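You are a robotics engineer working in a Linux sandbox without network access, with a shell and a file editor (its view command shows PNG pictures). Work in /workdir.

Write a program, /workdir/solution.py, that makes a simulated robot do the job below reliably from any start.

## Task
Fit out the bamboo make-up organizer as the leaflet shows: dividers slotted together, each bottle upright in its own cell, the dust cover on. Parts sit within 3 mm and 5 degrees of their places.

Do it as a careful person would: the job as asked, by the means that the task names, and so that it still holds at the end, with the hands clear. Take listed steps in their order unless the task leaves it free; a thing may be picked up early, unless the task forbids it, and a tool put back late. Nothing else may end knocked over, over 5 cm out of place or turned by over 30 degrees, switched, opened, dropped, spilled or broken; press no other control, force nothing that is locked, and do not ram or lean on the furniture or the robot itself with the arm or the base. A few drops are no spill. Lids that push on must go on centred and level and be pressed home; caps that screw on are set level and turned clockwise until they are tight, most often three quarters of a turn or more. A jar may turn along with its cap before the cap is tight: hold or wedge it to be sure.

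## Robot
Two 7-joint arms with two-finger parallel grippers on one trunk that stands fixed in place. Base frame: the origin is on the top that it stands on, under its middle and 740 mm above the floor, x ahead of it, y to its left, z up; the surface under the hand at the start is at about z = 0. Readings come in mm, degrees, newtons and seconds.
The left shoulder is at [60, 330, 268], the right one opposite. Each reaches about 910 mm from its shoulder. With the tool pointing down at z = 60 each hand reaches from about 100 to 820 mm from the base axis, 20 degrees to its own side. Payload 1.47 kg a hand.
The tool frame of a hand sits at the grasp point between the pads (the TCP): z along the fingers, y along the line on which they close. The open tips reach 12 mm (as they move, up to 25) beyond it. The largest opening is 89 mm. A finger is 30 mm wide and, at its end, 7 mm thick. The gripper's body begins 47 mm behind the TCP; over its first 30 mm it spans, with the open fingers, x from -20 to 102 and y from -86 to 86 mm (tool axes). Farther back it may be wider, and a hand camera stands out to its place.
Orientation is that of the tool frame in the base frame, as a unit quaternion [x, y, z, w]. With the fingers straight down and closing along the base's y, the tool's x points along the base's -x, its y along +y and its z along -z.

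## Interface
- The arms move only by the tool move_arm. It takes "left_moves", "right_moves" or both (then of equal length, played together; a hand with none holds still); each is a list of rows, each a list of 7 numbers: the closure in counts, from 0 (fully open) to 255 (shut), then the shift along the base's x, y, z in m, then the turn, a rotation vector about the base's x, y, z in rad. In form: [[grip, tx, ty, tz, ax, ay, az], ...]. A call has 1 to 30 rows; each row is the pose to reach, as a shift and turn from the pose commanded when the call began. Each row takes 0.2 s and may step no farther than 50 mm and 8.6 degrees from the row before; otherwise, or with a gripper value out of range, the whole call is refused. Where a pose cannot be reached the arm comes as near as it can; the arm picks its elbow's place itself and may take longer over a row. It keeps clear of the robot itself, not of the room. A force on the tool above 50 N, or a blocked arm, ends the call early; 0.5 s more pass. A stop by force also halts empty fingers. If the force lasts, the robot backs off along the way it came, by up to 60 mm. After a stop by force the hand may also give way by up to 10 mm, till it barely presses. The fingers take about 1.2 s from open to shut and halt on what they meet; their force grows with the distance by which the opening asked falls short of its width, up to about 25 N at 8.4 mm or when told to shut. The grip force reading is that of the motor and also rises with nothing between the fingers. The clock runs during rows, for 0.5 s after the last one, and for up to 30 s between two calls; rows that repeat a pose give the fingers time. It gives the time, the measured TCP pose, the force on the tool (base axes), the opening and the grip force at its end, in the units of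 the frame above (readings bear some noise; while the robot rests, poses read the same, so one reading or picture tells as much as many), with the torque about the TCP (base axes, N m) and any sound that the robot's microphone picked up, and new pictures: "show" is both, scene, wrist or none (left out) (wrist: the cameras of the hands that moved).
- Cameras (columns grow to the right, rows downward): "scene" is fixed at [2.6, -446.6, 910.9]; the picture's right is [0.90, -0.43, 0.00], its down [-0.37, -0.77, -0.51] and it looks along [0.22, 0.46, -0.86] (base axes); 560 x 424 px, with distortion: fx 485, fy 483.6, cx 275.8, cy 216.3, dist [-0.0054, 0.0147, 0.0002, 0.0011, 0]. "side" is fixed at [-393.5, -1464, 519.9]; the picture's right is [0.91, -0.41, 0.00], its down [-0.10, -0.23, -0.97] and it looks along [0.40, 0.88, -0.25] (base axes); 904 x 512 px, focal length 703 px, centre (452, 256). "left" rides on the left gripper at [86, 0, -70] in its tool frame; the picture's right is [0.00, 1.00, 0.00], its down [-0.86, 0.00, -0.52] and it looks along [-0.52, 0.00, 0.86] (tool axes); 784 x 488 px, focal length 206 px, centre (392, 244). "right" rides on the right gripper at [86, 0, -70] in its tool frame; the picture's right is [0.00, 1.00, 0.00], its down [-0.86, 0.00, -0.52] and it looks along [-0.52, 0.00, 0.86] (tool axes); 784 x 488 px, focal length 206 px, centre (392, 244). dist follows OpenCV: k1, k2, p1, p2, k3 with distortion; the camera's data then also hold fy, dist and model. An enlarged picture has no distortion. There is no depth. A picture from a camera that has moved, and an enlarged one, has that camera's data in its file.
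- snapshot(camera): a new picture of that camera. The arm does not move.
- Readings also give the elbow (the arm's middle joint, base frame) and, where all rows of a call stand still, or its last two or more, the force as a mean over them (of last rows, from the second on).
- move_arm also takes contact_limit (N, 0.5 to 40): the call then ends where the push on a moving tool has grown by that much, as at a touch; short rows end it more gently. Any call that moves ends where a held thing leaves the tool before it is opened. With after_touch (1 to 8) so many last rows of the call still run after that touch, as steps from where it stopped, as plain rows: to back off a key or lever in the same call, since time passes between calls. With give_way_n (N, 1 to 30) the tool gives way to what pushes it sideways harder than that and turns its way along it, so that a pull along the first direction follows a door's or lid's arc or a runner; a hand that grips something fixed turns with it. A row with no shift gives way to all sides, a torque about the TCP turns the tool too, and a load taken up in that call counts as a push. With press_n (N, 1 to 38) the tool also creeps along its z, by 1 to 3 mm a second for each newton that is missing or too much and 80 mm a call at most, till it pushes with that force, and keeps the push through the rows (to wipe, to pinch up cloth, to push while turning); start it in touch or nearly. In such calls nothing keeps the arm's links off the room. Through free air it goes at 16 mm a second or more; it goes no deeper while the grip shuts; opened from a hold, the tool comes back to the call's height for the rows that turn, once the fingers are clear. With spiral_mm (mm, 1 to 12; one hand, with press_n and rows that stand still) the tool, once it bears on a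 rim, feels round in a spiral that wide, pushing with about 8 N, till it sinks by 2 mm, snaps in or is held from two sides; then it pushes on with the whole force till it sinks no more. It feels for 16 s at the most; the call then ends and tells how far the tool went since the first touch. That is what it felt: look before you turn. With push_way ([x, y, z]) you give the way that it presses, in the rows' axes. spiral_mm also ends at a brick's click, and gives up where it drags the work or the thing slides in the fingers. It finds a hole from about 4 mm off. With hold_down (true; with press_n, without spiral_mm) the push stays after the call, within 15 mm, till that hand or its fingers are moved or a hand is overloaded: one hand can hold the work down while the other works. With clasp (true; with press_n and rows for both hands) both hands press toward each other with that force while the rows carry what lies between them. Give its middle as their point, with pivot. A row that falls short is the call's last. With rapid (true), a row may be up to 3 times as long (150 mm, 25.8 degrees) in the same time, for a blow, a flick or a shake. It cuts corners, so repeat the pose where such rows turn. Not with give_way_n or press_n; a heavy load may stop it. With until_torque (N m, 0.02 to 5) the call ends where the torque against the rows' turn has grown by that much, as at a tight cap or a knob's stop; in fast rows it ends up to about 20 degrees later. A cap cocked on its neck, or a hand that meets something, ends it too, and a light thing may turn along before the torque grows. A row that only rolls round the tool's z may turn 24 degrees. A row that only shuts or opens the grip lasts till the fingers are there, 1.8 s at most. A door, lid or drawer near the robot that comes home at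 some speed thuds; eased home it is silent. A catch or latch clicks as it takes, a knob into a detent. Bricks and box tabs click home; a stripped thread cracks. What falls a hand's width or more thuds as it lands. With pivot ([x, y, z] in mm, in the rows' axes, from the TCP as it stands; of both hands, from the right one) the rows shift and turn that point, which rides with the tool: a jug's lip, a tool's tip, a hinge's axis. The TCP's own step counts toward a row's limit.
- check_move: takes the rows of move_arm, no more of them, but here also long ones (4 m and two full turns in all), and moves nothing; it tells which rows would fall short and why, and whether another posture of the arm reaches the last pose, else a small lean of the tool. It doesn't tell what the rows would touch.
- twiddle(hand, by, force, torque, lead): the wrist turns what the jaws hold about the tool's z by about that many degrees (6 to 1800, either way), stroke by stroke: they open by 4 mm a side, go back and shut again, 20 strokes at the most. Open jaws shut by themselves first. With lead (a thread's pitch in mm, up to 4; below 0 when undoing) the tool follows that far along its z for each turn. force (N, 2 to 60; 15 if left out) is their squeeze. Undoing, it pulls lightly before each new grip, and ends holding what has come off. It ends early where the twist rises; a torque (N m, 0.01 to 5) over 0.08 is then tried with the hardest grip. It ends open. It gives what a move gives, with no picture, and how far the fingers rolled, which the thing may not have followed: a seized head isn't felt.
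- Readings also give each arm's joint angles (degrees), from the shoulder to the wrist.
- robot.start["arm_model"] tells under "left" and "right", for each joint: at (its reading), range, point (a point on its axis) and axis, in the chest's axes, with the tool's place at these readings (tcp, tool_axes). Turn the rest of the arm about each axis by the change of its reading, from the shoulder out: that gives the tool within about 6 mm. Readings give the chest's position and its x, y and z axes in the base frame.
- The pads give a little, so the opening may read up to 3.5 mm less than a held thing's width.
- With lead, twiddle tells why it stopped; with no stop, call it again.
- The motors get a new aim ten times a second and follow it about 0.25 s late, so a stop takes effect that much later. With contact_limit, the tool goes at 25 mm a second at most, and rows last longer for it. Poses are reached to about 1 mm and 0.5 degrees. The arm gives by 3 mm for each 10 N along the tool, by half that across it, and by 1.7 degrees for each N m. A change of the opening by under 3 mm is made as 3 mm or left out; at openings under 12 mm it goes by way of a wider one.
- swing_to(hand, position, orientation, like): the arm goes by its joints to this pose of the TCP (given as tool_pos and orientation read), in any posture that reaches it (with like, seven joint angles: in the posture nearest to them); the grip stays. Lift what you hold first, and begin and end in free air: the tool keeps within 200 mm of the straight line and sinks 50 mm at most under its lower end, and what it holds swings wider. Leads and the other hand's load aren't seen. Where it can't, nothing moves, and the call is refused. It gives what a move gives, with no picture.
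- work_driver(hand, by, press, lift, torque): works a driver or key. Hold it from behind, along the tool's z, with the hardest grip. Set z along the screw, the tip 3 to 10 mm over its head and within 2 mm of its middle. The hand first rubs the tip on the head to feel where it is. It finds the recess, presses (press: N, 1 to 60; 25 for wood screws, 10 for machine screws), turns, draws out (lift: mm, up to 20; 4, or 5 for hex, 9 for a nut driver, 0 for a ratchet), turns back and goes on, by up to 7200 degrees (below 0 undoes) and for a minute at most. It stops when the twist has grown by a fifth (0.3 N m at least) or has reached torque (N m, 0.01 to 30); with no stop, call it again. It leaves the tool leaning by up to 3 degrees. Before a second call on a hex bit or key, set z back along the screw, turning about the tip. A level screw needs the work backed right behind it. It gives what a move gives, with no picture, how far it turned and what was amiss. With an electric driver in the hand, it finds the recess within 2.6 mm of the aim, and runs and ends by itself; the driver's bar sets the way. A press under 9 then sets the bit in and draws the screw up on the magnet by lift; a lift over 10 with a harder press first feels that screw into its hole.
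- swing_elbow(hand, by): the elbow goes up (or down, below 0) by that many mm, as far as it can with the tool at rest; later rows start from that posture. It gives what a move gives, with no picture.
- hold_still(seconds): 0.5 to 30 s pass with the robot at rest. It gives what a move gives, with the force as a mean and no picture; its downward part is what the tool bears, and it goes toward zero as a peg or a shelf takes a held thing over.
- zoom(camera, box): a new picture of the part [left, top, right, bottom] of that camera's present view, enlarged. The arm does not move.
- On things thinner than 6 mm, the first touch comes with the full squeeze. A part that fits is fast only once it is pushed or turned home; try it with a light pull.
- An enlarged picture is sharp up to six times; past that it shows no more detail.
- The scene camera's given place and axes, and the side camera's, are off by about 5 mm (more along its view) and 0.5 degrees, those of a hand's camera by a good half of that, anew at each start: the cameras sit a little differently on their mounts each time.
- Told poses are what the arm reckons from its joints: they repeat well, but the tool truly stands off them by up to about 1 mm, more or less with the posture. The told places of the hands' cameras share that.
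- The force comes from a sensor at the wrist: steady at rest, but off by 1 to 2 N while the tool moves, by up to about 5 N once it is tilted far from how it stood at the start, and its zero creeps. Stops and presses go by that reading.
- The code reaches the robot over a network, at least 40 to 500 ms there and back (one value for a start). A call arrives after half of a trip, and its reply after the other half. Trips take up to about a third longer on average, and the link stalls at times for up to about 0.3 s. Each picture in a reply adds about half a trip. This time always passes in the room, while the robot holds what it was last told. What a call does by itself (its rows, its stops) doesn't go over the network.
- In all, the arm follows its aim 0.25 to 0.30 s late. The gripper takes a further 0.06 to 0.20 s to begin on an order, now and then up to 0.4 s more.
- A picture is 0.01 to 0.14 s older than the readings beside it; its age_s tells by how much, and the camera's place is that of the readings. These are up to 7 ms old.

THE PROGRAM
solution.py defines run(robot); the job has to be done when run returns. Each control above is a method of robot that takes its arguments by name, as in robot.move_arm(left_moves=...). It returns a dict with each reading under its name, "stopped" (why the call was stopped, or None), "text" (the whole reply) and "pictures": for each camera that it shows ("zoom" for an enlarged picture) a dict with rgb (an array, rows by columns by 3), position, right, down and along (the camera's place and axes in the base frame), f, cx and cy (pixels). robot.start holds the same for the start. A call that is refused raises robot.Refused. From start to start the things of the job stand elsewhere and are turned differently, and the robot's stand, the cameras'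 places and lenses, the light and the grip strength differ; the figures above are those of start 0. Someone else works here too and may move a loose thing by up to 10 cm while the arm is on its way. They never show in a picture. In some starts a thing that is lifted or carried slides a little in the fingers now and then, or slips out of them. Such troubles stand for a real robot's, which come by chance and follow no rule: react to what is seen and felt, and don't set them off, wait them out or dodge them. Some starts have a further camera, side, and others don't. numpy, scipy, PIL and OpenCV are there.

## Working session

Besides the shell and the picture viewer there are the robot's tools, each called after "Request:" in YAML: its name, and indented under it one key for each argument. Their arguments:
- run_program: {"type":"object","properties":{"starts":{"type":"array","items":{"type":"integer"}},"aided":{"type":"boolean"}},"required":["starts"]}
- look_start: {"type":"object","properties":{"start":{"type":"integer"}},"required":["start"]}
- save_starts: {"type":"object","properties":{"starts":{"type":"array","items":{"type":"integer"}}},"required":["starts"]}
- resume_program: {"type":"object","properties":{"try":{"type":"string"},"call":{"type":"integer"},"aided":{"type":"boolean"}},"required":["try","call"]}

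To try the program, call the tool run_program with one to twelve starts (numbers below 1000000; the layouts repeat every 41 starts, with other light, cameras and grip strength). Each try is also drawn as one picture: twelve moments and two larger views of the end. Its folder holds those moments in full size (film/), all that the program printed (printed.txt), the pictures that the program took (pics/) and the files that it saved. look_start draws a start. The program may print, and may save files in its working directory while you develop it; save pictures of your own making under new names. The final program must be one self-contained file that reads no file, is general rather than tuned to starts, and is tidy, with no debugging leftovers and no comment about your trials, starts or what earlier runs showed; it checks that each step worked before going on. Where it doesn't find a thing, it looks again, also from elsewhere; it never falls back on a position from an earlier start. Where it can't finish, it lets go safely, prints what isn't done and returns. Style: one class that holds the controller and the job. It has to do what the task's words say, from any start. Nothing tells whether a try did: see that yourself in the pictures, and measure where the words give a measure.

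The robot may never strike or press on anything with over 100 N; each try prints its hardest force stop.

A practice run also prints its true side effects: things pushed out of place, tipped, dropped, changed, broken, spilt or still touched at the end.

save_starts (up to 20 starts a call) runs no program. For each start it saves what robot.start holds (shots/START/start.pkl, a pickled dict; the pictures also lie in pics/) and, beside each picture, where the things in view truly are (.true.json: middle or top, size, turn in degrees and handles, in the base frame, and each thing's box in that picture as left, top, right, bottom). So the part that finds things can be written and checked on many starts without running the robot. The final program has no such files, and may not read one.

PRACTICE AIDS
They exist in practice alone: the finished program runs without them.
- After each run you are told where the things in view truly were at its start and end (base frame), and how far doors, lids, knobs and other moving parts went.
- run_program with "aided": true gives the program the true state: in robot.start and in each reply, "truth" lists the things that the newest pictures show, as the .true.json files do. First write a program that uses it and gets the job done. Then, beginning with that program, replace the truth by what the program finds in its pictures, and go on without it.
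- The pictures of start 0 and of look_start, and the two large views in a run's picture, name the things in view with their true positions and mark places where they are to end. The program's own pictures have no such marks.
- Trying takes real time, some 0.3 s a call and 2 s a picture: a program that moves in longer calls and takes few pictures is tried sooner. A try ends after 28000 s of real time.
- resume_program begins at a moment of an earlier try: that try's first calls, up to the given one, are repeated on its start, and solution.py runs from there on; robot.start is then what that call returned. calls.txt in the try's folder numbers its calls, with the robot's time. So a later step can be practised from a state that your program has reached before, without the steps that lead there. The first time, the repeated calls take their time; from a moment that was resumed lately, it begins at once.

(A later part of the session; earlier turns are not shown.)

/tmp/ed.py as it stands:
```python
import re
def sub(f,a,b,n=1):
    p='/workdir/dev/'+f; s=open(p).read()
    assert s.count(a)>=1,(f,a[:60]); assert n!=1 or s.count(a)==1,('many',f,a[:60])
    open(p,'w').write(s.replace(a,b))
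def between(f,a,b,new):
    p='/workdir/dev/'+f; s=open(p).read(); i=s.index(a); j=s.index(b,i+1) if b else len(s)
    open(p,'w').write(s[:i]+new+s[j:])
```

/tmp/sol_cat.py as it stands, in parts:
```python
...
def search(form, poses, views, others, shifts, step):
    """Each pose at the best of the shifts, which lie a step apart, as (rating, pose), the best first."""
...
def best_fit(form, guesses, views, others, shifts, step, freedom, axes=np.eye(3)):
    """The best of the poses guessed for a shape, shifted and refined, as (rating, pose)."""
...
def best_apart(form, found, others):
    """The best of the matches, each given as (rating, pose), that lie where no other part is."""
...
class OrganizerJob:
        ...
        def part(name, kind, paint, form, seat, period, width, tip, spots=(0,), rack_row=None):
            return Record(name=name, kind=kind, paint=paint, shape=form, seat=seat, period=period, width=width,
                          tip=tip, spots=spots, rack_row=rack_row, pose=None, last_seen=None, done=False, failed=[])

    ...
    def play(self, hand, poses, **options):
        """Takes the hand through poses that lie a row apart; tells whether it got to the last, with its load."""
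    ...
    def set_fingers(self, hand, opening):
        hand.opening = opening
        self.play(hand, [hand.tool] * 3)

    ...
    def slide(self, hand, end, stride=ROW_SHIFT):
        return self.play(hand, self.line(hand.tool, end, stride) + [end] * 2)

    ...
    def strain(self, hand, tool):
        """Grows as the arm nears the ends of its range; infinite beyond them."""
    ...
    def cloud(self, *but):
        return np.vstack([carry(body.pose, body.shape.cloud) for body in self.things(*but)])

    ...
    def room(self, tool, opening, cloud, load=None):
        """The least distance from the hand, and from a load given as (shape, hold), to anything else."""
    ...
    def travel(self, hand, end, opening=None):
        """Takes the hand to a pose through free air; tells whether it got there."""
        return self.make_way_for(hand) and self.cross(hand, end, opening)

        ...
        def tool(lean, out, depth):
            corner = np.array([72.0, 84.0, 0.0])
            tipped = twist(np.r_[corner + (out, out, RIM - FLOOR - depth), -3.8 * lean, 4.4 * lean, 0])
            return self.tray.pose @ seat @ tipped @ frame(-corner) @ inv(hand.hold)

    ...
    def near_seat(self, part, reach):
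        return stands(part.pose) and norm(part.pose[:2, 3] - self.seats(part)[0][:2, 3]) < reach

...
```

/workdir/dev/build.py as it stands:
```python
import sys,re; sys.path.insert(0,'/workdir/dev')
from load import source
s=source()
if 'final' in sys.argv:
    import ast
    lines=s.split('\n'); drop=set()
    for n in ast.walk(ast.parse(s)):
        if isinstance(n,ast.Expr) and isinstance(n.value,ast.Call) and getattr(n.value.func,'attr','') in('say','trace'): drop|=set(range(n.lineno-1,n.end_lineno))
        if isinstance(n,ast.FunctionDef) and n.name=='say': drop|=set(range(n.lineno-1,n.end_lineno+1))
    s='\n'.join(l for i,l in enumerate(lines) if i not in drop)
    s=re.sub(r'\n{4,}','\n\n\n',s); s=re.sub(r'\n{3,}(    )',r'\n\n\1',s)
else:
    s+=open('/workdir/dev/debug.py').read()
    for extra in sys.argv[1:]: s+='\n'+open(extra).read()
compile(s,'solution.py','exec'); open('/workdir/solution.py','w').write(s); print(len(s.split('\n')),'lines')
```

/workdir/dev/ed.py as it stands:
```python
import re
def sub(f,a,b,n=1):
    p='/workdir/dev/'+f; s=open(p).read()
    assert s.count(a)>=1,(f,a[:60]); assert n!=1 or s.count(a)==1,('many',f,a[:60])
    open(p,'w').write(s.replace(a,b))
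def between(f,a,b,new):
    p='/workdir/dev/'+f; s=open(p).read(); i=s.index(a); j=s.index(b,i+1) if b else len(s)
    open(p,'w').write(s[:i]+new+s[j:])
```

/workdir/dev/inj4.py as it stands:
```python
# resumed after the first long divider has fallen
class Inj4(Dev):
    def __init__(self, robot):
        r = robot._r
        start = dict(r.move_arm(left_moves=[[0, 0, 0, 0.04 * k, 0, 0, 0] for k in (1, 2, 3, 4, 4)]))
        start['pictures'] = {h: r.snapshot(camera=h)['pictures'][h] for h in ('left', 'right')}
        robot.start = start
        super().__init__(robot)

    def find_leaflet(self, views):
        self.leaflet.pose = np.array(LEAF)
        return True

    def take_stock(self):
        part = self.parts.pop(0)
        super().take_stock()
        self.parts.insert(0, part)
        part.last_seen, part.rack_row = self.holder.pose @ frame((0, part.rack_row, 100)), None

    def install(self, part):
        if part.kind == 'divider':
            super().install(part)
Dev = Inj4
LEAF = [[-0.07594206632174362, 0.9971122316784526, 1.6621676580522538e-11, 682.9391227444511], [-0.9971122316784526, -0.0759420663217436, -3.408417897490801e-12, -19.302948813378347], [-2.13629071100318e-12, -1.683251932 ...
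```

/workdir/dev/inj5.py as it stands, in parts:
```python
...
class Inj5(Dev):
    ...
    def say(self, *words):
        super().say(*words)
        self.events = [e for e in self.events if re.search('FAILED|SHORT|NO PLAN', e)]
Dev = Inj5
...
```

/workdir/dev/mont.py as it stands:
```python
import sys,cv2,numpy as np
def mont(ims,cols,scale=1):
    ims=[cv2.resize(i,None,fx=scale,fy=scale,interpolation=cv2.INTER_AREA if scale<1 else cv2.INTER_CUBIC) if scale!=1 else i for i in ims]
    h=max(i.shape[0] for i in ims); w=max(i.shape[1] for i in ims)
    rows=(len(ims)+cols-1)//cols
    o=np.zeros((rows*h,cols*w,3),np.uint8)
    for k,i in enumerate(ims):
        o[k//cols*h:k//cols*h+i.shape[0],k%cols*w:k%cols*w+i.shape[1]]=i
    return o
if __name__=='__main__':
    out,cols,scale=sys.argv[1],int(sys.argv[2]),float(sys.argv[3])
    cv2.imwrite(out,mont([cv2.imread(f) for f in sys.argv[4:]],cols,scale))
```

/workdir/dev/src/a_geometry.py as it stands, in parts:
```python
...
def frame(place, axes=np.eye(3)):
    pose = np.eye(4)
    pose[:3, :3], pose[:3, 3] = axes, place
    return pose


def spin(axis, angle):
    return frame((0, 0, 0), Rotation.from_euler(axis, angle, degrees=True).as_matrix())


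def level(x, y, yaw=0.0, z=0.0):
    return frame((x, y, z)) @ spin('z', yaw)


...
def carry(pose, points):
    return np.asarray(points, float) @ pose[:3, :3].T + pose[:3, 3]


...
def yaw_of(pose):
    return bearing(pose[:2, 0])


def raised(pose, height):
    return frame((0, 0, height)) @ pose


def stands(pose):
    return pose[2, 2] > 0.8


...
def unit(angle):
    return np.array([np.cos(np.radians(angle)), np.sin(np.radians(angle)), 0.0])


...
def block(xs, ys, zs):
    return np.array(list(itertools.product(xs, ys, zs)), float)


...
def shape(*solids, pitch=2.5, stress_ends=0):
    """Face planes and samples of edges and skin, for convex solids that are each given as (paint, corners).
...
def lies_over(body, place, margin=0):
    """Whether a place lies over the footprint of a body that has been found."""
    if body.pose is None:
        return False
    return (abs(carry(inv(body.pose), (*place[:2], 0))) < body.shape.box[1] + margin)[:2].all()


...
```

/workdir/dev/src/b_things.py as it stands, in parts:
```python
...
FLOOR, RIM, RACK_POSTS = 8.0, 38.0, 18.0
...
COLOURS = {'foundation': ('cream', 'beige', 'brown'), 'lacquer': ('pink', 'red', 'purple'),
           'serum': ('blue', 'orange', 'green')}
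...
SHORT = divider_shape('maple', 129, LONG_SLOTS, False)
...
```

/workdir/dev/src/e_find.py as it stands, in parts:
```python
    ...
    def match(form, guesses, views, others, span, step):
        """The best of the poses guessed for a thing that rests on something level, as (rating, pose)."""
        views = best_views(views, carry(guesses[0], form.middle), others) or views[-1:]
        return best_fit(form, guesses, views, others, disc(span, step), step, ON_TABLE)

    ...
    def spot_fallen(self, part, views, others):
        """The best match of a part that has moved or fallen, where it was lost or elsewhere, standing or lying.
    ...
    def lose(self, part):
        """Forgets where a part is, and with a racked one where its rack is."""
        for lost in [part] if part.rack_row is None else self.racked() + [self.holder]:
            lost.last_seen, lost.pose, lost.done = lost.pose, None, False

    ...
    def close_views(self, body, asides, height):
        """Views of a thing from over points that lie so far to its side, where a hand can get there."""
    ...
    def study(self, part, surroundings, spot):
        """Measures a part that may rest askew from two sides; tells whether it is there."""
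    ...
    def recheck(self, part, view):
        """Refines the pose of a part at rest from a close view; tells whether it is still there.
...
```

```bash
cd /workdir; cmp solution.py dev/final_046.py && echo same; for s in 313 314 315 316 317 318; do echo $s hold_still $(grep -c hold_still runs/047_start$s/calls.txt) $(head -c 200 runs/047_start$s/printed.txt); done
python3 dev/check.py <<'EOF'
313: bamboo organizer middle [176.0, -11.0, 19.0], turned -13.0 degrees; long brown divider middle [191.0, -14.0, 23.0], turned -103.0 degrees; short cream divider middle [183.0, 15.0, 23.0], turned -13.0 degrees; long brown divider middle [147.0, -4.0, 23.0], turned -103.0 degrees; short cream divider middle [170.0, -37.0, 23.0], turned -13.0 degrees; brown foundation bottle middle [140.0, 53.0, 45.0], turned 168.0 degrees; beige foundation bottle middle [128.0, 1.0, 45.0], turned 167.0 degrees; cream foundation bottle middle [117.0, -51.0, 45.0], turned -13.0 degrees; purple nail lacquer bottle middle [180.0, 43.0, 43.0], turned 166.0 degrees; red nail lacquer bottle middle [168.0, -8.0, 43.0], turned -13.0 degrees; pink nail lacquer bottle middle [157.0, -61.0, 43.0], turned 167.0 degrees; green serum bottle middle [228.0, 32.0, 47.0], turned -7.0 degrees; orange serum bottle middle [216.0, -20.0, 47.0], turned 55.0 degrees; blue serum bottle middle [204.0, -71.0, 47.0], turned 91.0 degrees; clear dust cover middle [177.0, -10.0, 63.0], turned -14.0 degrees
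314: bamboo organizer middle [373.0, 161.0, 19.0], turned -146.0 degrees; long brown divider middle [361.0, 153.0, 23.0], turned 123.0 degrees; short cream divider middle [387.0, 139.0, 23.0], turned -146.0 degrees; long brown divider middle [398.0, 178.0, 23.0], turned 124.0 degrees; short cream divider middle [358.0, 183.0, 23.0], turned -146.0 degrees; brown foundation bottle middle [443.0, 145.0, 45.0], turned -146.0 degrees; beige foundation bottle middle [413.0, 187.0, 45.0], turned 34.0 degrees; cream foundation bottle middle [385.0, 233.0, 45.0], turned -146.0 degrees; purple nail lacquer bottle middle [409.0, 121.0, 43.0], turned -146.0 degrees; red nail lacquer bottle middle [380.0, 165.0, 43.0], turned -146.0 degrees; pink nail lacquer bottle middle [350.0, 209.0, 43.0], turned -146.0 degrees; green serum bottle middle [368.0, 94.0, 47.0], turned 63.0 degrees; orange serum bottle middle [338.0, 139.0, 47.0], turned -20.0 degrees; blue serum bottle middle [310.0, 182.0, 47.0], turned 111.0 degrees; clear dust cover middle [373.0, 161.0, 63.0], turned -147.0 degrees
315: bamboo organizer middle [359.0, 15.0, 19.0], turned 151.0 degrees; long brown divider middle [346.0, 21.0, 23.0], turned 61.0 degrees; short cream divider middle [346.0, -8.0, 23.0], turned 151.0 degrees; long brown divider middle [386.0, 0.0, 23.0], turned 61.0 degrees; short cream divider middle [372.0, 38.0, 23.0], turned 152.0 degrees; brown foundation bottle middle [377.0, -54.0, 45.0], turned 152.0 degrees; beige foundation bottle middle [402.0, -8.0, 45.0], turned 151.0 degrees; cream foundation bottle middle [429.0, 38.0, 45.0], turned -29.0 degrees; purple nail lacquer bottle middle [341.0, -35.0, 43.0], turned 152.0 degrees; red nail lacquer bottle middle [366.0, 11.0, 43.0], turned -29.0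 degrees; pink nail lacquer bottle middle [391.0, 57.0, 43.0], turned -27.0 degrees; green serum bottle middle [297.0, -12.0, 47.0], turned -164.0 degrees; orange serum bottle middle [323.0, 34.0, 47.0], turned -19.0 degrees; blue serum bottle middle [348.0, 81.0, 47.0], turned 119.0 degrees; clear dust cover middle [360.0, 15.0, 63.0], turned 151.0 degrees
316: bamboo organizer middle [210.0, 14.0, 19.0], turned 133.0 degrees; long brown divider middle [200.0, 24.0, 23.0], turned -138.0 degrees; short cream divider middle [190.0, -4.0, 23.0], turned 133.0 degrees; long brown divider middle [231.0, -9.0, 23.0], turned -137.0 degrees; short cream divider middle [229.0, 32.0, 23.0], turned 132.0 degrees; brown foundation bottle middle [204.0, -58.0, 45.0], turned -49.0 degrees; beige foundation bottle middle [243.0, -22.0, 45.0], turned -47.0 degrees; cream foundation bottle middle [282.0, 14.0, 45.0], turned 132.0 degrees; purple nail lacquer bottle middle [178.0, -28.0, 43.0], turned 132.0 degrees; red nail lacquer bottle middle [215.0, 8.0, 43.0], turned 132.0 degrees; pink nail lacquer bottle middle [255.0, 44.0, 43.0], turned -48.0 degrees; green serum bottle middle [143.0, 8.0, 47.0], turned 172.0 degrees; orange serum bottle middle [183.0, 44.0, 47.0], turned 91.0 degrees; blue serum bottle middle [222.0, 80.0, 47.0], turned 156.0 degrees; clear dust cover middle [210.0, 14.0, 63.0], turned -48.0 degrees
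318: bamboo organizer middle [298.0, -14.0, 19.0], turned -85.0 degrees; long brown divider middle [298.0, -29.0, 23.0], turned 4.0 degrees; short cream divider middle [324.0, -12.0, 23.0], turned -85.0 degrees; long brown divider middle [295.0, 16.0, 23.0], turned 4.0 degrees; short cream divider middle [271.0, -16.0, 23.0], turned -85.0 degrees; brown foundation bottle middle [347.0, 38.0, 45.0], turned -86.0 degrees; beige foundation bottle middle [294.0, 35.0, 45.0], turned 94.0 degrees; cream foundation bottle middle [241.0, 31.0, 45.0], turned 96.0 degrees; purple nail lacquer bottle middle [350.0, -2.0, 43.0], turned -86.0 degrees; red nail lacquer bottle middle [297.0, -7.0, 43.0], turned 95.0 degrees; pink nail lacquer bottle middle [242.0, -10.0, 43.0], turned -86.0 degrees; green serum bottle middle [353.0, -51.0, 47.0], turned 37.0 degrees; orange serum bottle middle [301.0, -55.0, 47.0], turned 78.0 degrees; blue serum bottle middle [249.0, -59.0, 47.0], turned -68.0 degrees; clear dust cover middle [298.0, -14.0, 63.0], turned -85.0 degrees
EOF
ls runs/047_start317 runs/047_start317/pics | head -20; ls runs/047_start317/pics | wc -l; grep hold_still runs/047_start317/calls.txt; cat dev/pics.py
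```

```text
same
313 hold_still 0
314 hold_still 1
315 hold_still 0
316 hold_still 0
317 hold_still 1 Stopped: the purple lacquer would not go into its place. Not done: purple lacquer, blue serum, orange serum, green serum, dust cover
318 hold_still 0
313 14 parts, worst 1.4 mm 1 deg
314 14 parts, worst 1.5 mm 1 deg
315 14 parts, worst 1.5 mm 2 deg
316 14 parts, worst 1.3 mm 2 deg
318 14 parts, worst 2.6 mm 1 deg
runs/047_start317:
calls.txt
film
film.png
pics
printed.txt
solution.py

runs/047_start317/pics:
000_left.json
000_left.png
000_right.json
000_right.png
000_scene.json
000_scene.png
000_side.json
000_side.png
012_zoom.json
012_zoom.png
016_zoom.json
316
560 734.0 s hold_still
"""pics.py run first last [step]: montage of a try's own pictures by call number"""
import sys,glob,cv2,json; sys.path.insert(0,'/workdir/dev')
from mont import mont
d='/workdir/runs/'+sys.argv[1]; a,b=int(sys.argv[2]),int(sys.argv[3]); Z=[l.split() for l in open(d+'/calls.txt') if l.endswith('zoom\n')]; T={int(f.split('/')[-1][:3]):'c'+z[0]+' '+z[1] for f,z in zip(sorted(glob.glob(d+'/pics/*zoom.png')),Z)}
F=[f for f in sorted(glob.glob(d+'/pics/*zoom.png')) if a<=int(f.split('/')[-1][:3])<=b][::int((sys.argv+[1])[4])]; ims=[]
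for f in F:
    im=cv2.imread(f); n=int(f.split('/')[-1][:3]); p=json.load(open(f[:-3]+'json'))['position']
    cv2.putText(im,'%d %ss %s'%(n,T.get(n),[round(x) for x in p]),(5,30),0,1,(0,0,255),2); ims.append(im)
n=len(ims); c=2 if n<=4 else 3 if n<=9 else 4
cv2.imwrite('/tmp/m.png',mont(ims,c,{2:.8,3:.55,4:.42}[c])); print(n)
```

View /workdir/runs/047_start317/film.png

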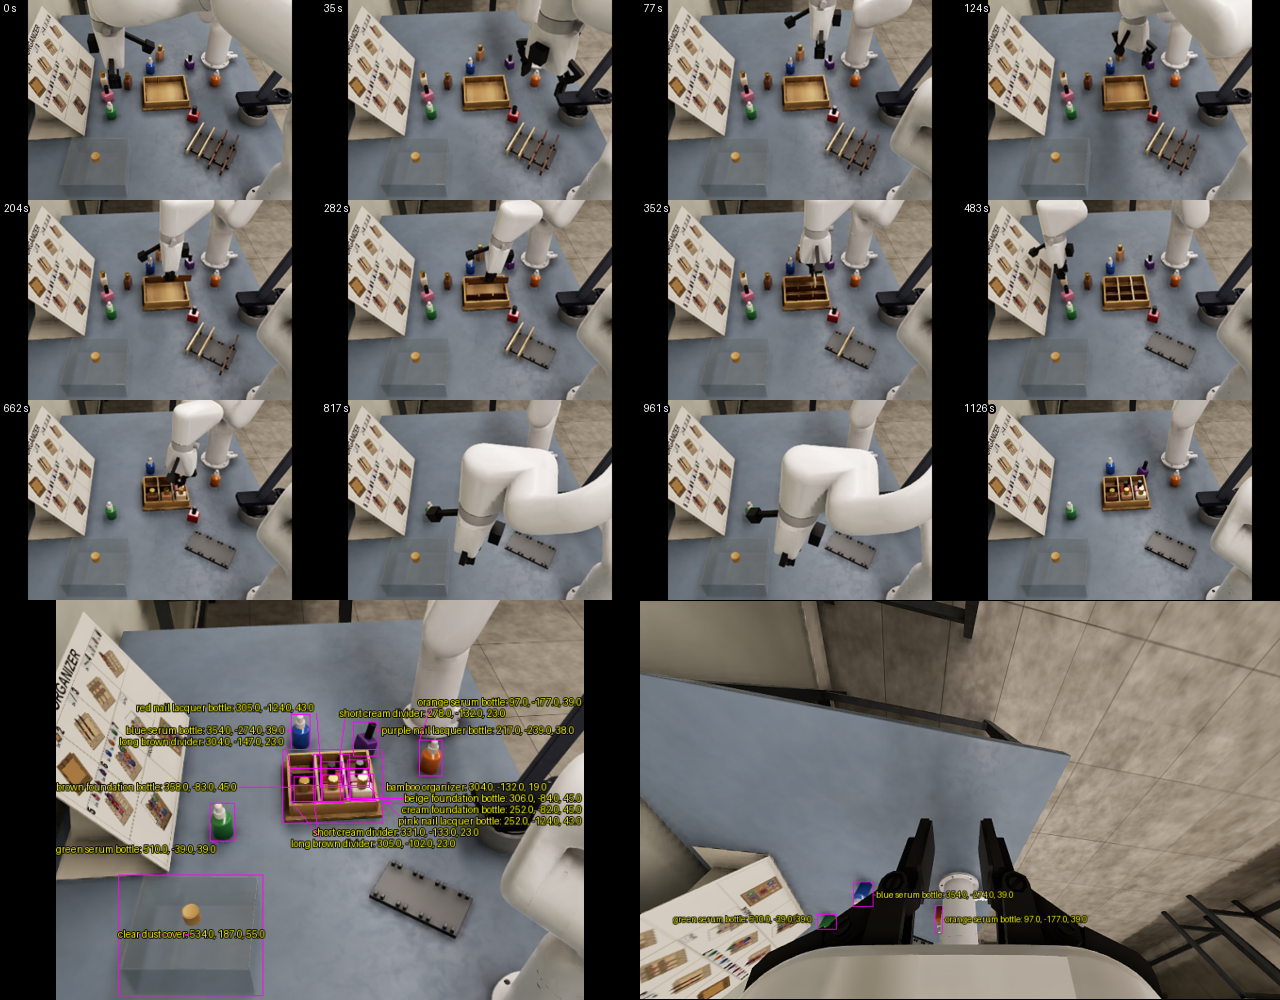

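```bash
cd /workdir; sed -n '550,830p' runs/047_start317/calls.txt | awk '{printf "%s:%d%s ", $1,$2,substr($4,1,1)}' | fold -w 220 | head -14; ls runs/047_start317/pics | grep zoom.png | awk -F_ '$1>330' | tr '\n' ' ' | sed 's/_zoom.png//g'
```

```text
550:720m 551:720z 552:722m 553:726m 554:726z 555:728m 556:728z 557:730m 558:731c 559:732m 560:734h 561:734c 562:736m 563:736z 564:739c 565:740m 566:740z 567:742s 568:743c 569:743c 570:743c 571:746m 572:746z 573:747c 574:
750m 575:751z 576:751c 577:753m 578:753z 579:755m 580:757m 581:759m 582:760m 583:760c 584:764m 585:764z 586:765s 587:765c 588:765c 589:766c 590:769m 591:769z 592:770m 593:775m 594:776m 595:776z 596:778m 597:779m 598:779c
 599:781m 600:781z 601:784s 602:784c 603:784c 604:784c 605:788m 606:788z 607:789m 608:792m 609:794m 610:795m 611:795z 612:796m 613:798m 614:798c 615:801m 616:801z 617:803s 618:803c 619:808m 620:809m 621:810s 622:811c 623
:811c 624:811c 625:817m 626:821m 627:821z 628:822c 629:823m 630:824z 631:824c 632:826m 633:826z 634:827m 635:831m 636:832m 637:833m 638:834m 639:836m 640:836z 641:837m 642:839m 643:839c 644:844m 645:849m 646:849m 647:850
s 648:851c 649:855m 650:857m 651:857z 652:858s 653:858c 654:863m 655:865m 656:866s 657:866c 658:866c 659:866c 660:871m 661:876m 662:876z 663:878m 664:881m 665:882m 666:883m 667:885m 668:886m 669:886z 670:888m 671:889m 67
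2:889c 673:894m 674:899m 675:900m 676:901s 677:901c 678:905m 679:907m 680:907z 681:908s 682:909c 683:909c 684:909c 685:912m 686:912z 687:914m 688:917m 689:917z 690:919m 691:920m 692:920c 693:923m 694:923z 695:924s 696:92
5c 697:929m 698:931m 699:932s 700:932c 701:932c 702:933c 703:937m 704:942m 705:942z 706:944m 707:947m 708:948m 709:949m 710:951m 711:952m 712:952z 713:954m 714:955m 715:955c 716:960m 717:965m 718:966m 719:967s 720:967c 7
21:972m 722:973m 723:973z 724:974s 725:975c 726:975c 727:975c 728:980m 729:980z 730:981m 731:985m 732:986m 733:987m 734:988c 735:991m 736:992z 737:993s 738:994c 739:994c 740:994c 741:999m 742:999z 743:999c 744:1001m 745:
1001z 746:1002c 747:1003m 748:1003z 749:1005m 750:1008m 751:1009m 752:1010m 753:1011c 754:1014m 755:1014z 756:1016s 757:1016c 758:1021m 759:1023m 760:1024s 761:1025c 762:1025c 763:1025c 764:1025c 765:1025c 766:1026c 767:
1030m 768:1035m 769:1040m 770:1041m 771:1041z 772:1042c 773:1043m 774:1043z 775:1045m 776:1048m 777:1049m 778:1051m 779:1052m 780:1053m 781:1053z 782:1055m 783:1056m 784:1057c 785:1057c 786:1058m 787:1058c 788:1058c 789:
1059c 790:1060s 791:1060c 792:1060c 793:1062m 794:1063c 795:1067m 796:1072m 797:1077m 798:1078m 799:1079s 800:1079c 801:1084m 802:1085m 803:1086z 804:1087s 805:1087c 806:1092m 807:1094m 808:1095s 809:1095c 810:1096c 811:
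1096c 812:1096c 813:1096c 814:1096c 815:1102m 816:1104m 817:1104z 818:1105m 819:1109m 820:1110m 821:1111m 822:1113m 823:1114m 824:1114z 825:1116m 826:1117m 827:1117c 828:1122m 829:1123m 830:1125s 332 336 337 340 341 379 380 383 384 390 394 396 400 401 404 405 420 421 427 434 436 441 442 445 446 460 462 468 473 478 484 487 490 494 495 498 499 513 514 521 526 528 532 533 536 537 551 552 558 565 567 571 572 575 576 591 592 598 601 603 611 614 620 623 626 633 639 644 649 655 660 665 677 680 683 690 701 713 720 731 738 741 746 757 764 776 782 789 795 798 801 809 825 828 835 858 872 879 
```

```bash
cd /workdir; python3 dev/pics.py 047_start317 598 713
```

```text
21
```

View /tmp/m.png

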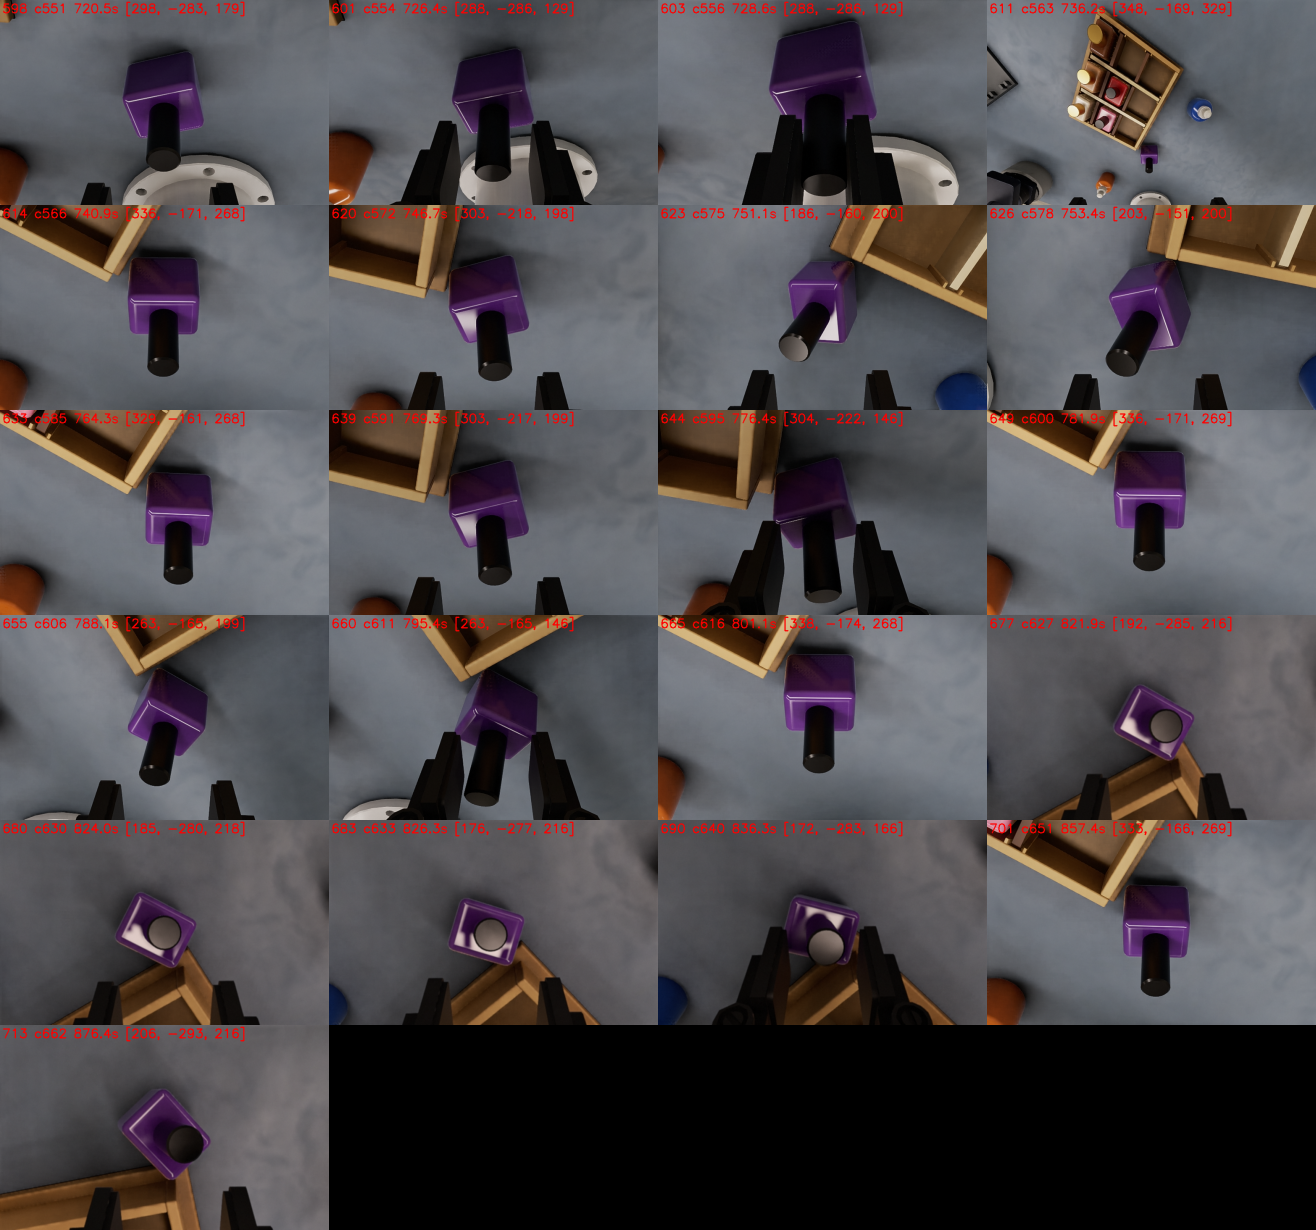

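```bash
cd /workdir; grep -n -A4 "^def stands\|^def lies_over\|^def grounded" dev/src/*.py | cut -d- -f3- | cut -c1-140; grep -n "^ON_TABLE" dev/src/*.py; head -3 dev/inj.py dev/inj2.py dev/inj3.py dev/inj4.py | cut -c1-150; cat dev/mkresume.py; cat dev/inj3.py | head -60
```

```text
dev/src/a_geometry.py:66:def stands(pose):
    return pose[2, 2] > 0.8


def thinned(poses, count):

dev/src/a_geometry.py:152:def grounded(form, stance):
    """The pose of a shape that is turned as in the stance and rests on the table with its middle over the origin."""
    corners = form.corners @ stance[:3, :3].T
    return frame((*-corners.mean(0)[:2], -corners[:, 2].min()), stance[:3, :3])


dev/src/a_geometry.py:158:def lies_over(body, place, margin=0):
    """Whether a place lies over the footprint of a body that has been found."""
    if body.pose is None:
        return False
    return (abs(carry(inv(body.pose), (*place[:2], 0))) < body.shape.box[1] + margin)[:2].all()
dev/src/c_vision.py:5:ON_TABLE = (8, 8, 0, 0, 0, 8)
==> dev/inj.py <==

class Inj(Dev):
    dropped = set()

==> dev/inj2.py <==
# dividers only; each is let go once, at the top of the lift or part of the way to the tray
WANT = lambda part: part.kind == 'divider'
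class Inj2(Inj):

==> dev/inj3.py <==
# a few bottles are let go once, somewhere over the tray
import random
WANT = lambda part: part.name in ('beige foundation', 'red lacquer', 'orange serum')

==> dev/inj4.py <==
# resumed after the first long divider has fallen
class Inj4(Dev):
    def __init__(self, robot):
"""mkresume.py run view ndone [last part index] : writes inj6.py, which resumes with the logged knowledge of that view"""
import sys; from c20 import *
run,i,nd=sys.argv[1],int(sys.argv[2]),int(sys.argv[3]); last=int(sys.argv[4]) if len(sys.argv)>4 else 3
V=load_run(run); v=V[i]
mounts={h:[u for u in V[19:]+V[:0] if u.hand==h] for h in('left','right')}
state=dict(poses={k:p.tolist() for k,p in v.poses.items()},racked=v.racked,table=v.table.tolist(),leaflet=v.leaflet.tolist(),holder=v.holder.tolist())
log=open(f'/workdir/runs/{run}/log.txt').read()
state['mounts']={m[1]:[float(x) for x in m[2].split()] for m in re.finditer(r'calibrate (\w+) .*?\[(.*?)\]',log)}
open('inj6.py','w').write(f'''STATE = {state!r}
class Inj6(Dev):
    def __init__(self, robot):
        r = robot._r
        start = dict(r.hold_still(seconds=0.5))
        start['pictures'] = {{h: r.snapshot(camera=h)['pictures'][h] for h in ('left', 'right')}}
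        robot.start = start
        super().__init__(robot)

    def take_stock(self):
        self.table, self.leaflet.pose, self.holder.pose = (np.array(STATE[k]) for k in ('table', 'leaflet', 'holder'))
        self.tray.pose = np.array(STATE['poses']['tray'])
        for hand in self.hands:
            hand.mount.pose = twist(np.array(STATE['mounts'][hand.name]))
            hand.opening = hand.gap
        for n, part in enumerate(self.parts):
            part.pose, part.done = np.array(STATE['poses'][part.name]), n < {nd}
            if part.name not in STATE['racked']:
                part.rack_row = None

    def install(self, part):
        if not part.done and [p is part for p in self.parts].index(True) <= {last}:
            super().install(part)
Dev = Inj6
''')
# a few bottles are let go once, somewhere over the tray
import random
WANT = lambda part: part.name in ('beige foundation', 'red lacquer', 'orange serum')
class Inj3(Inj):
    def lift(self, hand):
        part = hand.load
        if part.name not in self.dropped and WANT(part):
            Dev0.lift(self, hand)
            rnd = random.Random(int(self.tray.pose[0, 3]) + len(part.name))
            goal = carry(self.tray.pose, (rnd.uniform(-45, 45), rnd.uniform(-55, 55), 0))
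            self.travel(hand, frame((goal - part.pose[:3, 3]) * (1, 1, 0)) @ hand.tool)
        return super().lift(hand)

    def install(self, part):
        if part.kind != 'cover' and (part.kind == 'divider' or WANT(part) or part.paint in ('cream', 'pink')):
            super().install(part)
Dev0 = Inj.__mro__[1]
Dev = Inj3
```

```bash
cd /workdir; cat > /tmp/t.py <<'EOF'
import re,glob,numpy as np
from collections import defaultdict
D=defaultdict(list)
for f in sorted(glob.glob('/workdir/runs/0[2-4]*/log.txt')):
    if f.split('/')[-2][:3] not in ('028','030','032','044'): continue
    name=None; fresh=False
    for l in open(f):
        m=re.search(r'\] plan (\w+ \w+)',l)
        if m: name=m[1]; fresh=True
        m=re.search(r'\] seated (\S+) \[(.*)\]',l)
        if m and fresh and 'divider' not in name:
            fresh=False; D[name.split()[1]].append(np.r_[float(m[1]),np.array(m[2].split(),float)])
for k,v in D.items():
    v=np.array(v); n=np.linalg.norm(v[:,1:4],axis=1); print(k,len(v),'mean',v[:,1:4].mean(0).round(2),'sd',v[:,1:4].std(0).round(2),'pct',np.percentile(n,(50,90,95,99,100)).round(1))
EOF
python3 /tmp/t.py
```

```text
foundation 58 mean [-0.09  0.03 -0.33] sd [0.62 0.58 0.43] pct [0.8 1.5 1.8 1.9 1.9]
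lacquer 57 mean [0.02 0.04 0.67] sd [0.59 0.6  0.47] pct [1.  1.7 1.9 2.7 3. ]
serum 58 mean [ 0.21 -0.1   0.39] sd [0.46 0.48 0.53] pct [0.7 1.4 1.9 2.2 2.2]
cover 19 mean [ 0.22  0.1  -0.48] sd [0.91 0.66 0.54] pct [1.  1.9 2.  2.4 2.5]
```

```bash
cd /workdir; cat dev/inj.py | head -40; cd dev && cat > /tmp/e.py <<'EOF'
from ed import *
between('src/e_find.py','''    def spot_on_tray(self''','''    def spot_fallen(''','''    @staticmethod
    def match_askew(part, pose, views, others):
        """The best match of a bottle close to a pose, which it may be somewhat askew to."""
        middle = frame(part.shape.middle)
        turns = block((-12, 0, 12), (-12, 0, 12), (-25, 0, 25) if part.period else [0])
        shifts = block(range(-6, 7, 3), range(-6, 7, 3), range(-12, 21, 4))
        return best_fit(part.shape, [pose @ middle @ spin('XYZ', turn) @ inv(middle) for turn in turns], views, others,
                        shifts, 3, (4, 4, 4, 8, 8, 8))

    def spot_on_tray(self, part, views, others):
        """The best match of a bottle that has fallen onto the tray, where it may rest at any slant."""
        form, tray, middle = part.shape, self.tray.pose, frame(part.shape.middle)
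        guesses = [tray @ level(0, 0, yaw, z) for yaw in range(0, part.period or 1, 30) for z in (FLOOR, RIM)]
        guesses += [tray @ frame((0, 0, 52)) @ spin('ZYZ', turn) @ inv(middle)
                    for turn in block(range(0, 360, 30), (30, 58, 88), range(0, part.period or 1, 90))]
        all_over = block(range(-78, 79, 6), range(-90, 91, 6), [0]) @ tray[:3, :3].T
        rough = search(form, guesses, views, others, all_over, 6)
        return best_apart(form, [self.match_askew(part, pose, views, others) for _, pose in rough[:10]], others)

    def spot_leaning(self, part, views, others):
        """The best match of a bottle near where it was seen. It may lean on something; if it barely does, it stands."""
        form, middle = part.shape, frame(part.shape.middle)
        centre = carry(part.pose, form.middle)
        guesses = [frame(centre) @ spin('ZYZ', turn) @ inv(middle)
                   for turn in block(range(0, 360, 30), (10, 30, 50, 70, 88), range(0, part.period or 1, 45))]
        rough = search(form, guesses, views, others, block(range(-24, 25, 4), range(-24, 25, 4), (-8, 0, 8)), 4)
        starts = [part.pose] + [pose for _, pose in rough[:6]]
        score, pose = best_apart(form, [self.match_askew(part, start, views, others) for start in starts], others)
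        if pose[2, 2] > 0.997 and abs(pose[2, 3]) < 4:
            return self.match(form, [level(*pose[:2, 3], yaw_of(pose))], views, others, 3, 1.5)
        return score, pose

''')
between('src/e_find.py','''            upright = part.pose[2, 2] > 0.99 and''','''            if there:
                return
            self.lose''','''            upright = part.pose[2, 2] > 0.99 and part.pose[2, 3] < FLOOR + 4
            slotted = self.near_seat(part, 3) and not part.failed
            on_tray = lies_over(self.tray, part.pose[:3, 3])
            if part.kind == 'divider' and part.rack_row is None and not slotted:
                there = self.study(part, part, self.spot_divider)
            elif part.kind in COLOURS and on_tray and not upright:
                there = self.study(part, self.tray, self.spot_on_tray)
            elif part.kind in COLOURS and not on_tray and part.failed:
                there = self.study(part, part, self.spot_leaning)
            else:
                there = any(self.recheck(part, view) for view in self.close_views(part, [0], 200))
''')
EOF
PYTHONPATH=. python3 /tmp/e.py; grep -n -A12 "^def yaw_of" src/a_geometry.py
```

```text
class Inj(Dev):
    dropped = set()

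    def lift(self, hand):
        ok, part = super().lift(hand), hand.load
        if ok and part.name not in self.dropped and WANT(part):
            self.dropped.add(part.name)
            hand.opening = hand.width + 8
            self.play(hand, [hand.tool] * 3)
            self.play(hand, [hand.tool] * 5)
            self.fresh = part
        return ok

    def find(self, part, views):
        if getattr(self, 'fresh', None) is part:
            self.fresh = None
            word = part.name.split()[0] if part.kind != 'cover' else 'cover'
            ts = [t for t in self.truth if word in t['name'] and part.kind in t['name']]
            self.say('landed', part.name, 'from', part.origin[:2, 3].round(), round(yaw_of(part.origin)), [(t['centre'], t['yaw'], t['tilt'], t['foot_top_z']) for t in ts])
        return super().find(part, views)

    def install(self, part):
        try:
            super().install(part)
        except RuntimeError as e:
            self.say('FAILED', e)
            if part.pose is None:
                part.pose = level(2000, 2000)
            for hand in self.hands:
                if hand.load:
                    self.withdraw(hand)

    def review(self, parts):
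        pass

    def watch(self, truth):
        self.truth = truth

    def say(self, *words):
58:def yaw_of(pose):
59-    return bearing(pose[:2, 0])
60-
61-
62-def raised(pose, height):
63-    return frame((0, 0, height)) @ pose
64-
65-
66-def stands(pose):
67-    return pose[2, 2] > 0.8
68-
69-
70-def thinned(poses, count):
```

```bash
cd /workdir/dev && cat > /tmp/e.py <<'EOF'
from ed import *
between('src/e_find.py','''    def spot_leaning(self''','''    def spot_fallen(''','''    def spot_leaning(self, part, views, others):
        """The best match of a bottle near where it was seen, which may lean on something rather than rest as thought."""
        form, middle = part.shape, frame(part.shape.middle)
        guesses = [frame(carry(part.pose, form.middle)) @ spin('ZYZ', turn) @ inv(middle)
                   for turn in block(range(0, 360, 30), (10, 30, 50, 70, 88), range(0, part.period or 1, 45))]
        rough = search(form, guesses, views, others, block(range(-24, 25, 4), range(-24, 25, 4), (-8, 0, 8)), 4)
        starts = [part.pose] + [pose for _, pose in rough[:6]]
        score, pose = best_apart(form, [self.match_askew(part, start, views, others) for start in starts], others)
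        return max(self.match(form, [part.pose], views, others, 9, 1.5), (score - 0.03, pose), key=first_of)

''')
sub('src/e_find.py','''not on_tray and part.failed:''','''not on_tray and (part.failed or part.last_seen is not None):''')
sub('src/e_find.py','''"""The best match of a bottle near where it was seen, which may lean on something rather than rest as thought."""''','''"""The best match of a bottle near where it was seen, allowing that it leans on something."""''')
EOF
PYTHONPATH=. python3 /tmp/e.py
cat > inj8.py <<'EOF'
# bottles are let go once, by the tray's edge or next to another thing
class Inj8(Dev):
    dropped = set()

    def lift(self, hand):
        ok, part = super().lift(hand), hand.load
        if not ok or part.kind not in COLOURS or part.name in self.dropped:
            return ok
        self.dropped.add(part.name)
        rng = np.random.default_rng(int(abs(hand.tool[0, 3]) * 1000))
        for _ in range(6):
            loose = [p for p in self.parts if p.kind in COLOURS and p is not part and not p.done and p.pose is not None]
            if rng.random() < 0.7 or not loose:
                out, along, side = rng.uniform(8, 19), rng.uniform(-1, 1), rng.choice((-1, 1))
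                goal = carry(self.tray.pose, (side * (79 + out), 91 * along, 0) if rng.random() < 0.5 else (79 * along, side * (91 + out), 0))
            elif rng.random() < 0.5:
                goal = carry(self.holder.pose, (rng.choice((-1, 1)) * rng.uniform(25, 55), rng.uniform(-75, 75), 0))
            else:
                goal = loose[rng.integers(len(loose))].pose[:3, 3] + rng.uniform(32, 44) * unit(rng.uniform(0, 360))
            end = frame((goal - part.pose[:3, 3]) * (1, 1, 0)) @ hand.tool
            if self.strain(hand, end) < 6 and self.travel(hand, end):
                break
        if not hand.load:
            return False
        lower = raised(hand.tool, -rng.uniform(0, 75))
        if self.room(lower, hand.width + 8, self.cloud(part), (part.shape, hand.hold)) > 2:
            self.slide(hand, lower)
        hand.load, hand.opening = None, hand.width + 8
        self.play(hand, [hand.tool] * 6)
        self.set_fingers(hand, 0)
        self.lose(part)
        self.fresh = part
        return False

    def find(self, part, views):
        if getattr(self, 'fresh', None) is part:
            self.fresh = None
            ts = [t for t in self.truth if part.name.split()[0] in t['name'] and part.kind in t['name']]
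            self.say('landed', part.name, 'from', part.last_seen[:3, 3].round(), [(t['centre'], t['yaw'], t['tilt'], t['foot_top_z']) for t in ts])
        return super().find(part, views)

    def install(self, part):
        try:
            super().install(part)
        except RuntimeError as e:
            self.say('FAILED', e)
            raise

    def say(self, *words):
        super().say(*words)
        self.events = [e for e in self.events if re.search('FAILED|SHORT|NO PLAN', e)]
Dev = Inj8
EOF
cd ..; python3 dev/build.py dev/inj8.py
```

```text
2039 lines
```

Request:
run_program:
  starts: [317,143,144]
  aided: true

```text
start 317: the program ran to its end; ended at 2101 s after 1440 calls; force stops 0; side effects: none; picture: runs/048_start317/film.png
truly, at the start (base frame, mm): bamboo organizer middle [304.0, -132.0, 19.0], turned -90.0 degrees; long brown divider middle [129.0, 164.0, 23.0], turned -125.0 degrees; short cream divider middle [194.0, 118.0, 23.0], turned -125.0 degrees; long brown divider middle [162.0, 141.0, 23.0], turned -125.0 degrees; short cream divider middle [227.0, 95.0, 23.0], turned -125.0 degrees; brown foundation bottle middle [448.0, -187.0, 37.0], turned -18.0 degrees; beige foundation bottle middle [306.0, -358.0, 37.0], turned 137.0 degrees; cream foundation bottle middle [545.0, -206.0, 37.0], turned 6.0 degrees; purple nail lacquer bottle middle [183.0, -293.0, 35.0], turned 19.0 degrees; red nail lacquer bottle middle [216.0, -2.0, 35.0], turned 65.0 degrees; pink nail lacquer bottle middle [527.0, -128.0, 35.0], turned -59.0 degrees; green serum bottle middle [510.0, -39.0, 39.0], turned 123.0 degrees; orange serum bottle middle [97.0, -177.0, 39.0], turned 140.0 degrees; blue serum bottle middle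 [354.0, -274.0, 39.0], turned -160.0 degrees; clear dust cover middle [534.0, 187.0, 55.0], turned 85.0 degrees; organizer leaflet middle [695.0, -165.0, 133.0], turned -90.0 degrees
truly, at the end (base frame, mm): bamboo organizer middle [305.0, -132.0, 19.0], turned -90.0 degrees; long brown divider middle [305.0, -146.0, 23.0], turned 180.0 degrees; short cream divider middle [332.0, -132.0, 23.0], turned -91.0 degrees; long brown divider middle [306.0, -101.0, 23.0], turned 180.0 degrees; short cream divider middle [279.0, -132.0, 23.0], turned -90.0 degrees; brown foundation bottle middle [359.0, -83.0, 45.0], turned 89.0 degrees; beige foundation bottle middle [306.0, -83.0, 45.0], turned -91.0 degrees; cream foundation bottle middle [253.0, -83.0, 45.0], turned -91.0 degrees; purple nail lacquer bottle middle [358.0, -124.0, 43.0], turned 90.0 degrees; red nail lacquer bottle middle [305.0, -124.0, 43.0], turned 89.0 degrees; pink nail lacquer bottle middle [253.0, -123.0, 43.0], turned 88.0 degrees; green serum bottle middle [359.0, -174.0, 47.0], turned 142.0 degrees; orange serum bottle middle [306.0, -173.0, 47.0], turned -143.0 degrees; blue serum bottle middle [252.0, -173.0, 47.0], turned -107.0 degrees; clear dust cover middle [306.0, -132.0, 63.0], turned 90.0 degrees
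[ 672|c463|v89] SHORT right None [-909.4  -214.71   80.8     0.08    0.09  -37.29] 0.00 [ 
[1732|c1177|v212] SHORT left None [-51.02   5.59 -51.07  -0.83   0.45  -1.66] 56.00 [-0.1 
END done 14 events 2 worst 1.4 mm 2 deg; bad: [] cpu 275 MB 442

start 143: the program ran to its end; ended at 3022 s after 1716 calls; force stops 0; side effects: none; picture: runs/048_start143/film.png
truly, at the start (base frame, mm): bamboo organizer middle [357.0, 141.0, 19.0], turned -84.0 degrees; long brown divider middle [181.0, 378.0, 23.0], turned -112.0 degrees; short cream divider middle [255.0, 347.0, 23.0], turned -112.0 degrees; long brown divider middle [218.0, 363.0, 23.0], turned -112.0 degrees; short cream divider middle [292.0, 332.0, 23.0], turned -112.0 degrees; brown foundation bottle middle [547.0, 65.0, 37.0], turned -149.0 degrees; beige foundation bottle middle [394.0, -83.0, 37.0], turned -158.0 degrees; cream foundation bottle middle [452.0, -19.0, 37.0], turned -95.0 degrees; purple nail lacquer bottle middle [366.0, -5.0, 35.0], turned -77.0 degrees; red nail lacquer bottle middle [319.0, -141.0, 35.0], turned 65.0 degrees; pink nail lacquer bottle middle [541.0, 5.0, 35.0], turned -180.0 degrees; green serum bottle middle [299.0, -65.0, 39.0], turned 159.0 degrees; orange serum bottle middle [149.0, 101.0, 39.0], turned -31.0 degrees; blue serum bottle middle [522.0, -127.0, 39.0], turned 42.0 degrees; clear dust cover middle [435.0, 537.0, 55.0], turned 162.0 degrees; organizer leaflet middle [688.0, 18.0, 133.0], turned -91.0 degrees
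truly, at the end (base frame, mm): bamboo organizer middle [358.0, 140.0, 19.0], turned -84.0 degrees; long brown divider middle [359.0, 126.0, 23.0], turned -174.0 degrees; short cream divider middle [384.0, 144.0, 23.0], turned -84.0 degrees; long brown divider middle [354.0, 171.0, 23.0], turned -174.0 degrees; short cream divider middle [331.0, 137.0, 23.0], turned -84.0 degrees; brown foundation bottle middle [405.0, 195.0, 45.0], turned 96.0 degrees; beige foundation bottle middle [353.0, 190.0, 45.0], turned -83.0 degrees; cream foundation bottle middle [300.0, 183.0, 45.0], turned -84.0 degrees; purple nail lacquer bottle middle [410.0, 154.0, 43.0], turned -83.0 degrees; red nail lacquer bottle middle [357.0, 149.0, 43.0], turned 96.0 degrees; pink nail lacquer bottle middle [304.0, 143.0, 43.0], turned 96.0 degrees; green serum bottle middle [414.0, 106.0, 47.0], turned 165.0 degrees; orange serum bottle middle [363.0, 101.0, 47.0], turned -67.0 degrees; blue serum bottle middle [309.0, 94.0, 47.0], turned 9.0 degrees; clear dust cover middle [358.0, 141.0, 63.0], turned 96.0 degrees
[ 620|c397|v75] SHORT left None [-1.99  0.59 52.94  0.   -0.   -0.  ] 48.10 [ 0.3  0.5 -0.
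[1413|c807|v140] NO PLAN pink lacquer
END done 14 events 2 worst 1.9 mm 1 deg; bad: [] cpu 458 MB 420

start 144: the program ran to its end; ended at 1744 s after 1104 calls; force stops 0; side effects: none; picture: runs/048_start144/film.png
truly, at the start (base frame, mm): bamboo organizer middle [294.0, 130.0, 19.0], turned -88.0 degrees; long brown divider middle [212.0, 334.0, 23.0], turned -59.0 degrees; short cream divider middle [280.0, 375.0, 23.0], turned -59.0 degrees; long brown divider middle [246.0, 355.0, 23.0], turned -59.0 degrees; short cream divider middle [315.0, 395.0, 23.0], turned -59.0 degrees; brown foundation bottle middle [50.0, -119.0, 37.0], turned -101.0 degrees; beige foundation bottle middle [352.0, -335.0, 37.0], turned 169.0 degrees; cream foundation bottle middle [449.0, -41.0, 37.0], turned -152.0 degrees; purple nail lacquer bottle middle [336.0, -72.0, 35.0], turned 151.0 degrees; red nail lacquer bottle middle [365.0, -204.0, 35.0], turned 82.0 degrees; pink nail lacquer bottle middle [440.0, 39.0, 35.0], turned 151.0 degrees; green serum bottle middle [225.0, -29.0, 39.0], turned 8.0 degrees; blue serum bottle middle [276.0, -188.0, 39.0], turned 120.0 degrees; clear dust cover middle [509.0, 426.0, 55.0], turned -54.0 degrees; divider holder middle [263.0, 365.0, 9.0], turned -59.0 degrees; organizer leaflet middle [664.0, 10.0, 133.0], turned -86.0 degrees
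truly, at the end (base frame, mm): bamboo organizer middle [294.0, 130.0, 19.0], turned -88.0 degrees; long brown divider middle [295.0, 115.0, 23.0], turned 2.0 degrees; short cream divider middle [321.0, 131.0, 23.0], turned -88.0 degrees; long brown divider middle [293.0, 160.0, 23.0], turned 2.0 degrees; short cream divider middle [268.0, 128.0, 23.0], turned -88.0 degrees; brown foundation bottle middle [346.0, 181.0, 45.0], turned -88.0 degrees; beige foundation bottle middle [293.0, 179.0, 45.0], turned 93.0 degrees; cream foundation bottle middle [240.0, 178.0, 45.0], turned 92.0 degrees; purple nail lacquer bottle middle [336.0, -72.0, 35.0], turned 151.0 degrees; red nail lacquer bottle middle [365.0, -204.0, 35.0], turned 82.0 degrees; pink nail lacquer bottle middle [481.0, 161.0, 20.0], turned -63.0 degrees; green serum bottle middle [225.0, -37.0, 39.0], turned 17.0 degrees; orange serum bottle middle [147.0, 96.0, 39.0], turned 57.0 degrees; blue serum bottle middle [276.0, -188.0, 39.0], turned 120.0 degrees; clear dust cover middle [509.0, 426.0, 55.0], turned -54.0 degrees
Stopped: the pink lacquer would not go into its place. Not done: pink lacquer, red lacquer, purple lacquer, blue serum, orange serum, green serum, dust cover
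[1734|c1100|v182] FAILED the pink lacquer would not go into its place
END done 7 events 1 worst 365.9 mm 90 deg; bad: 7 cpu 276 MB 434
```

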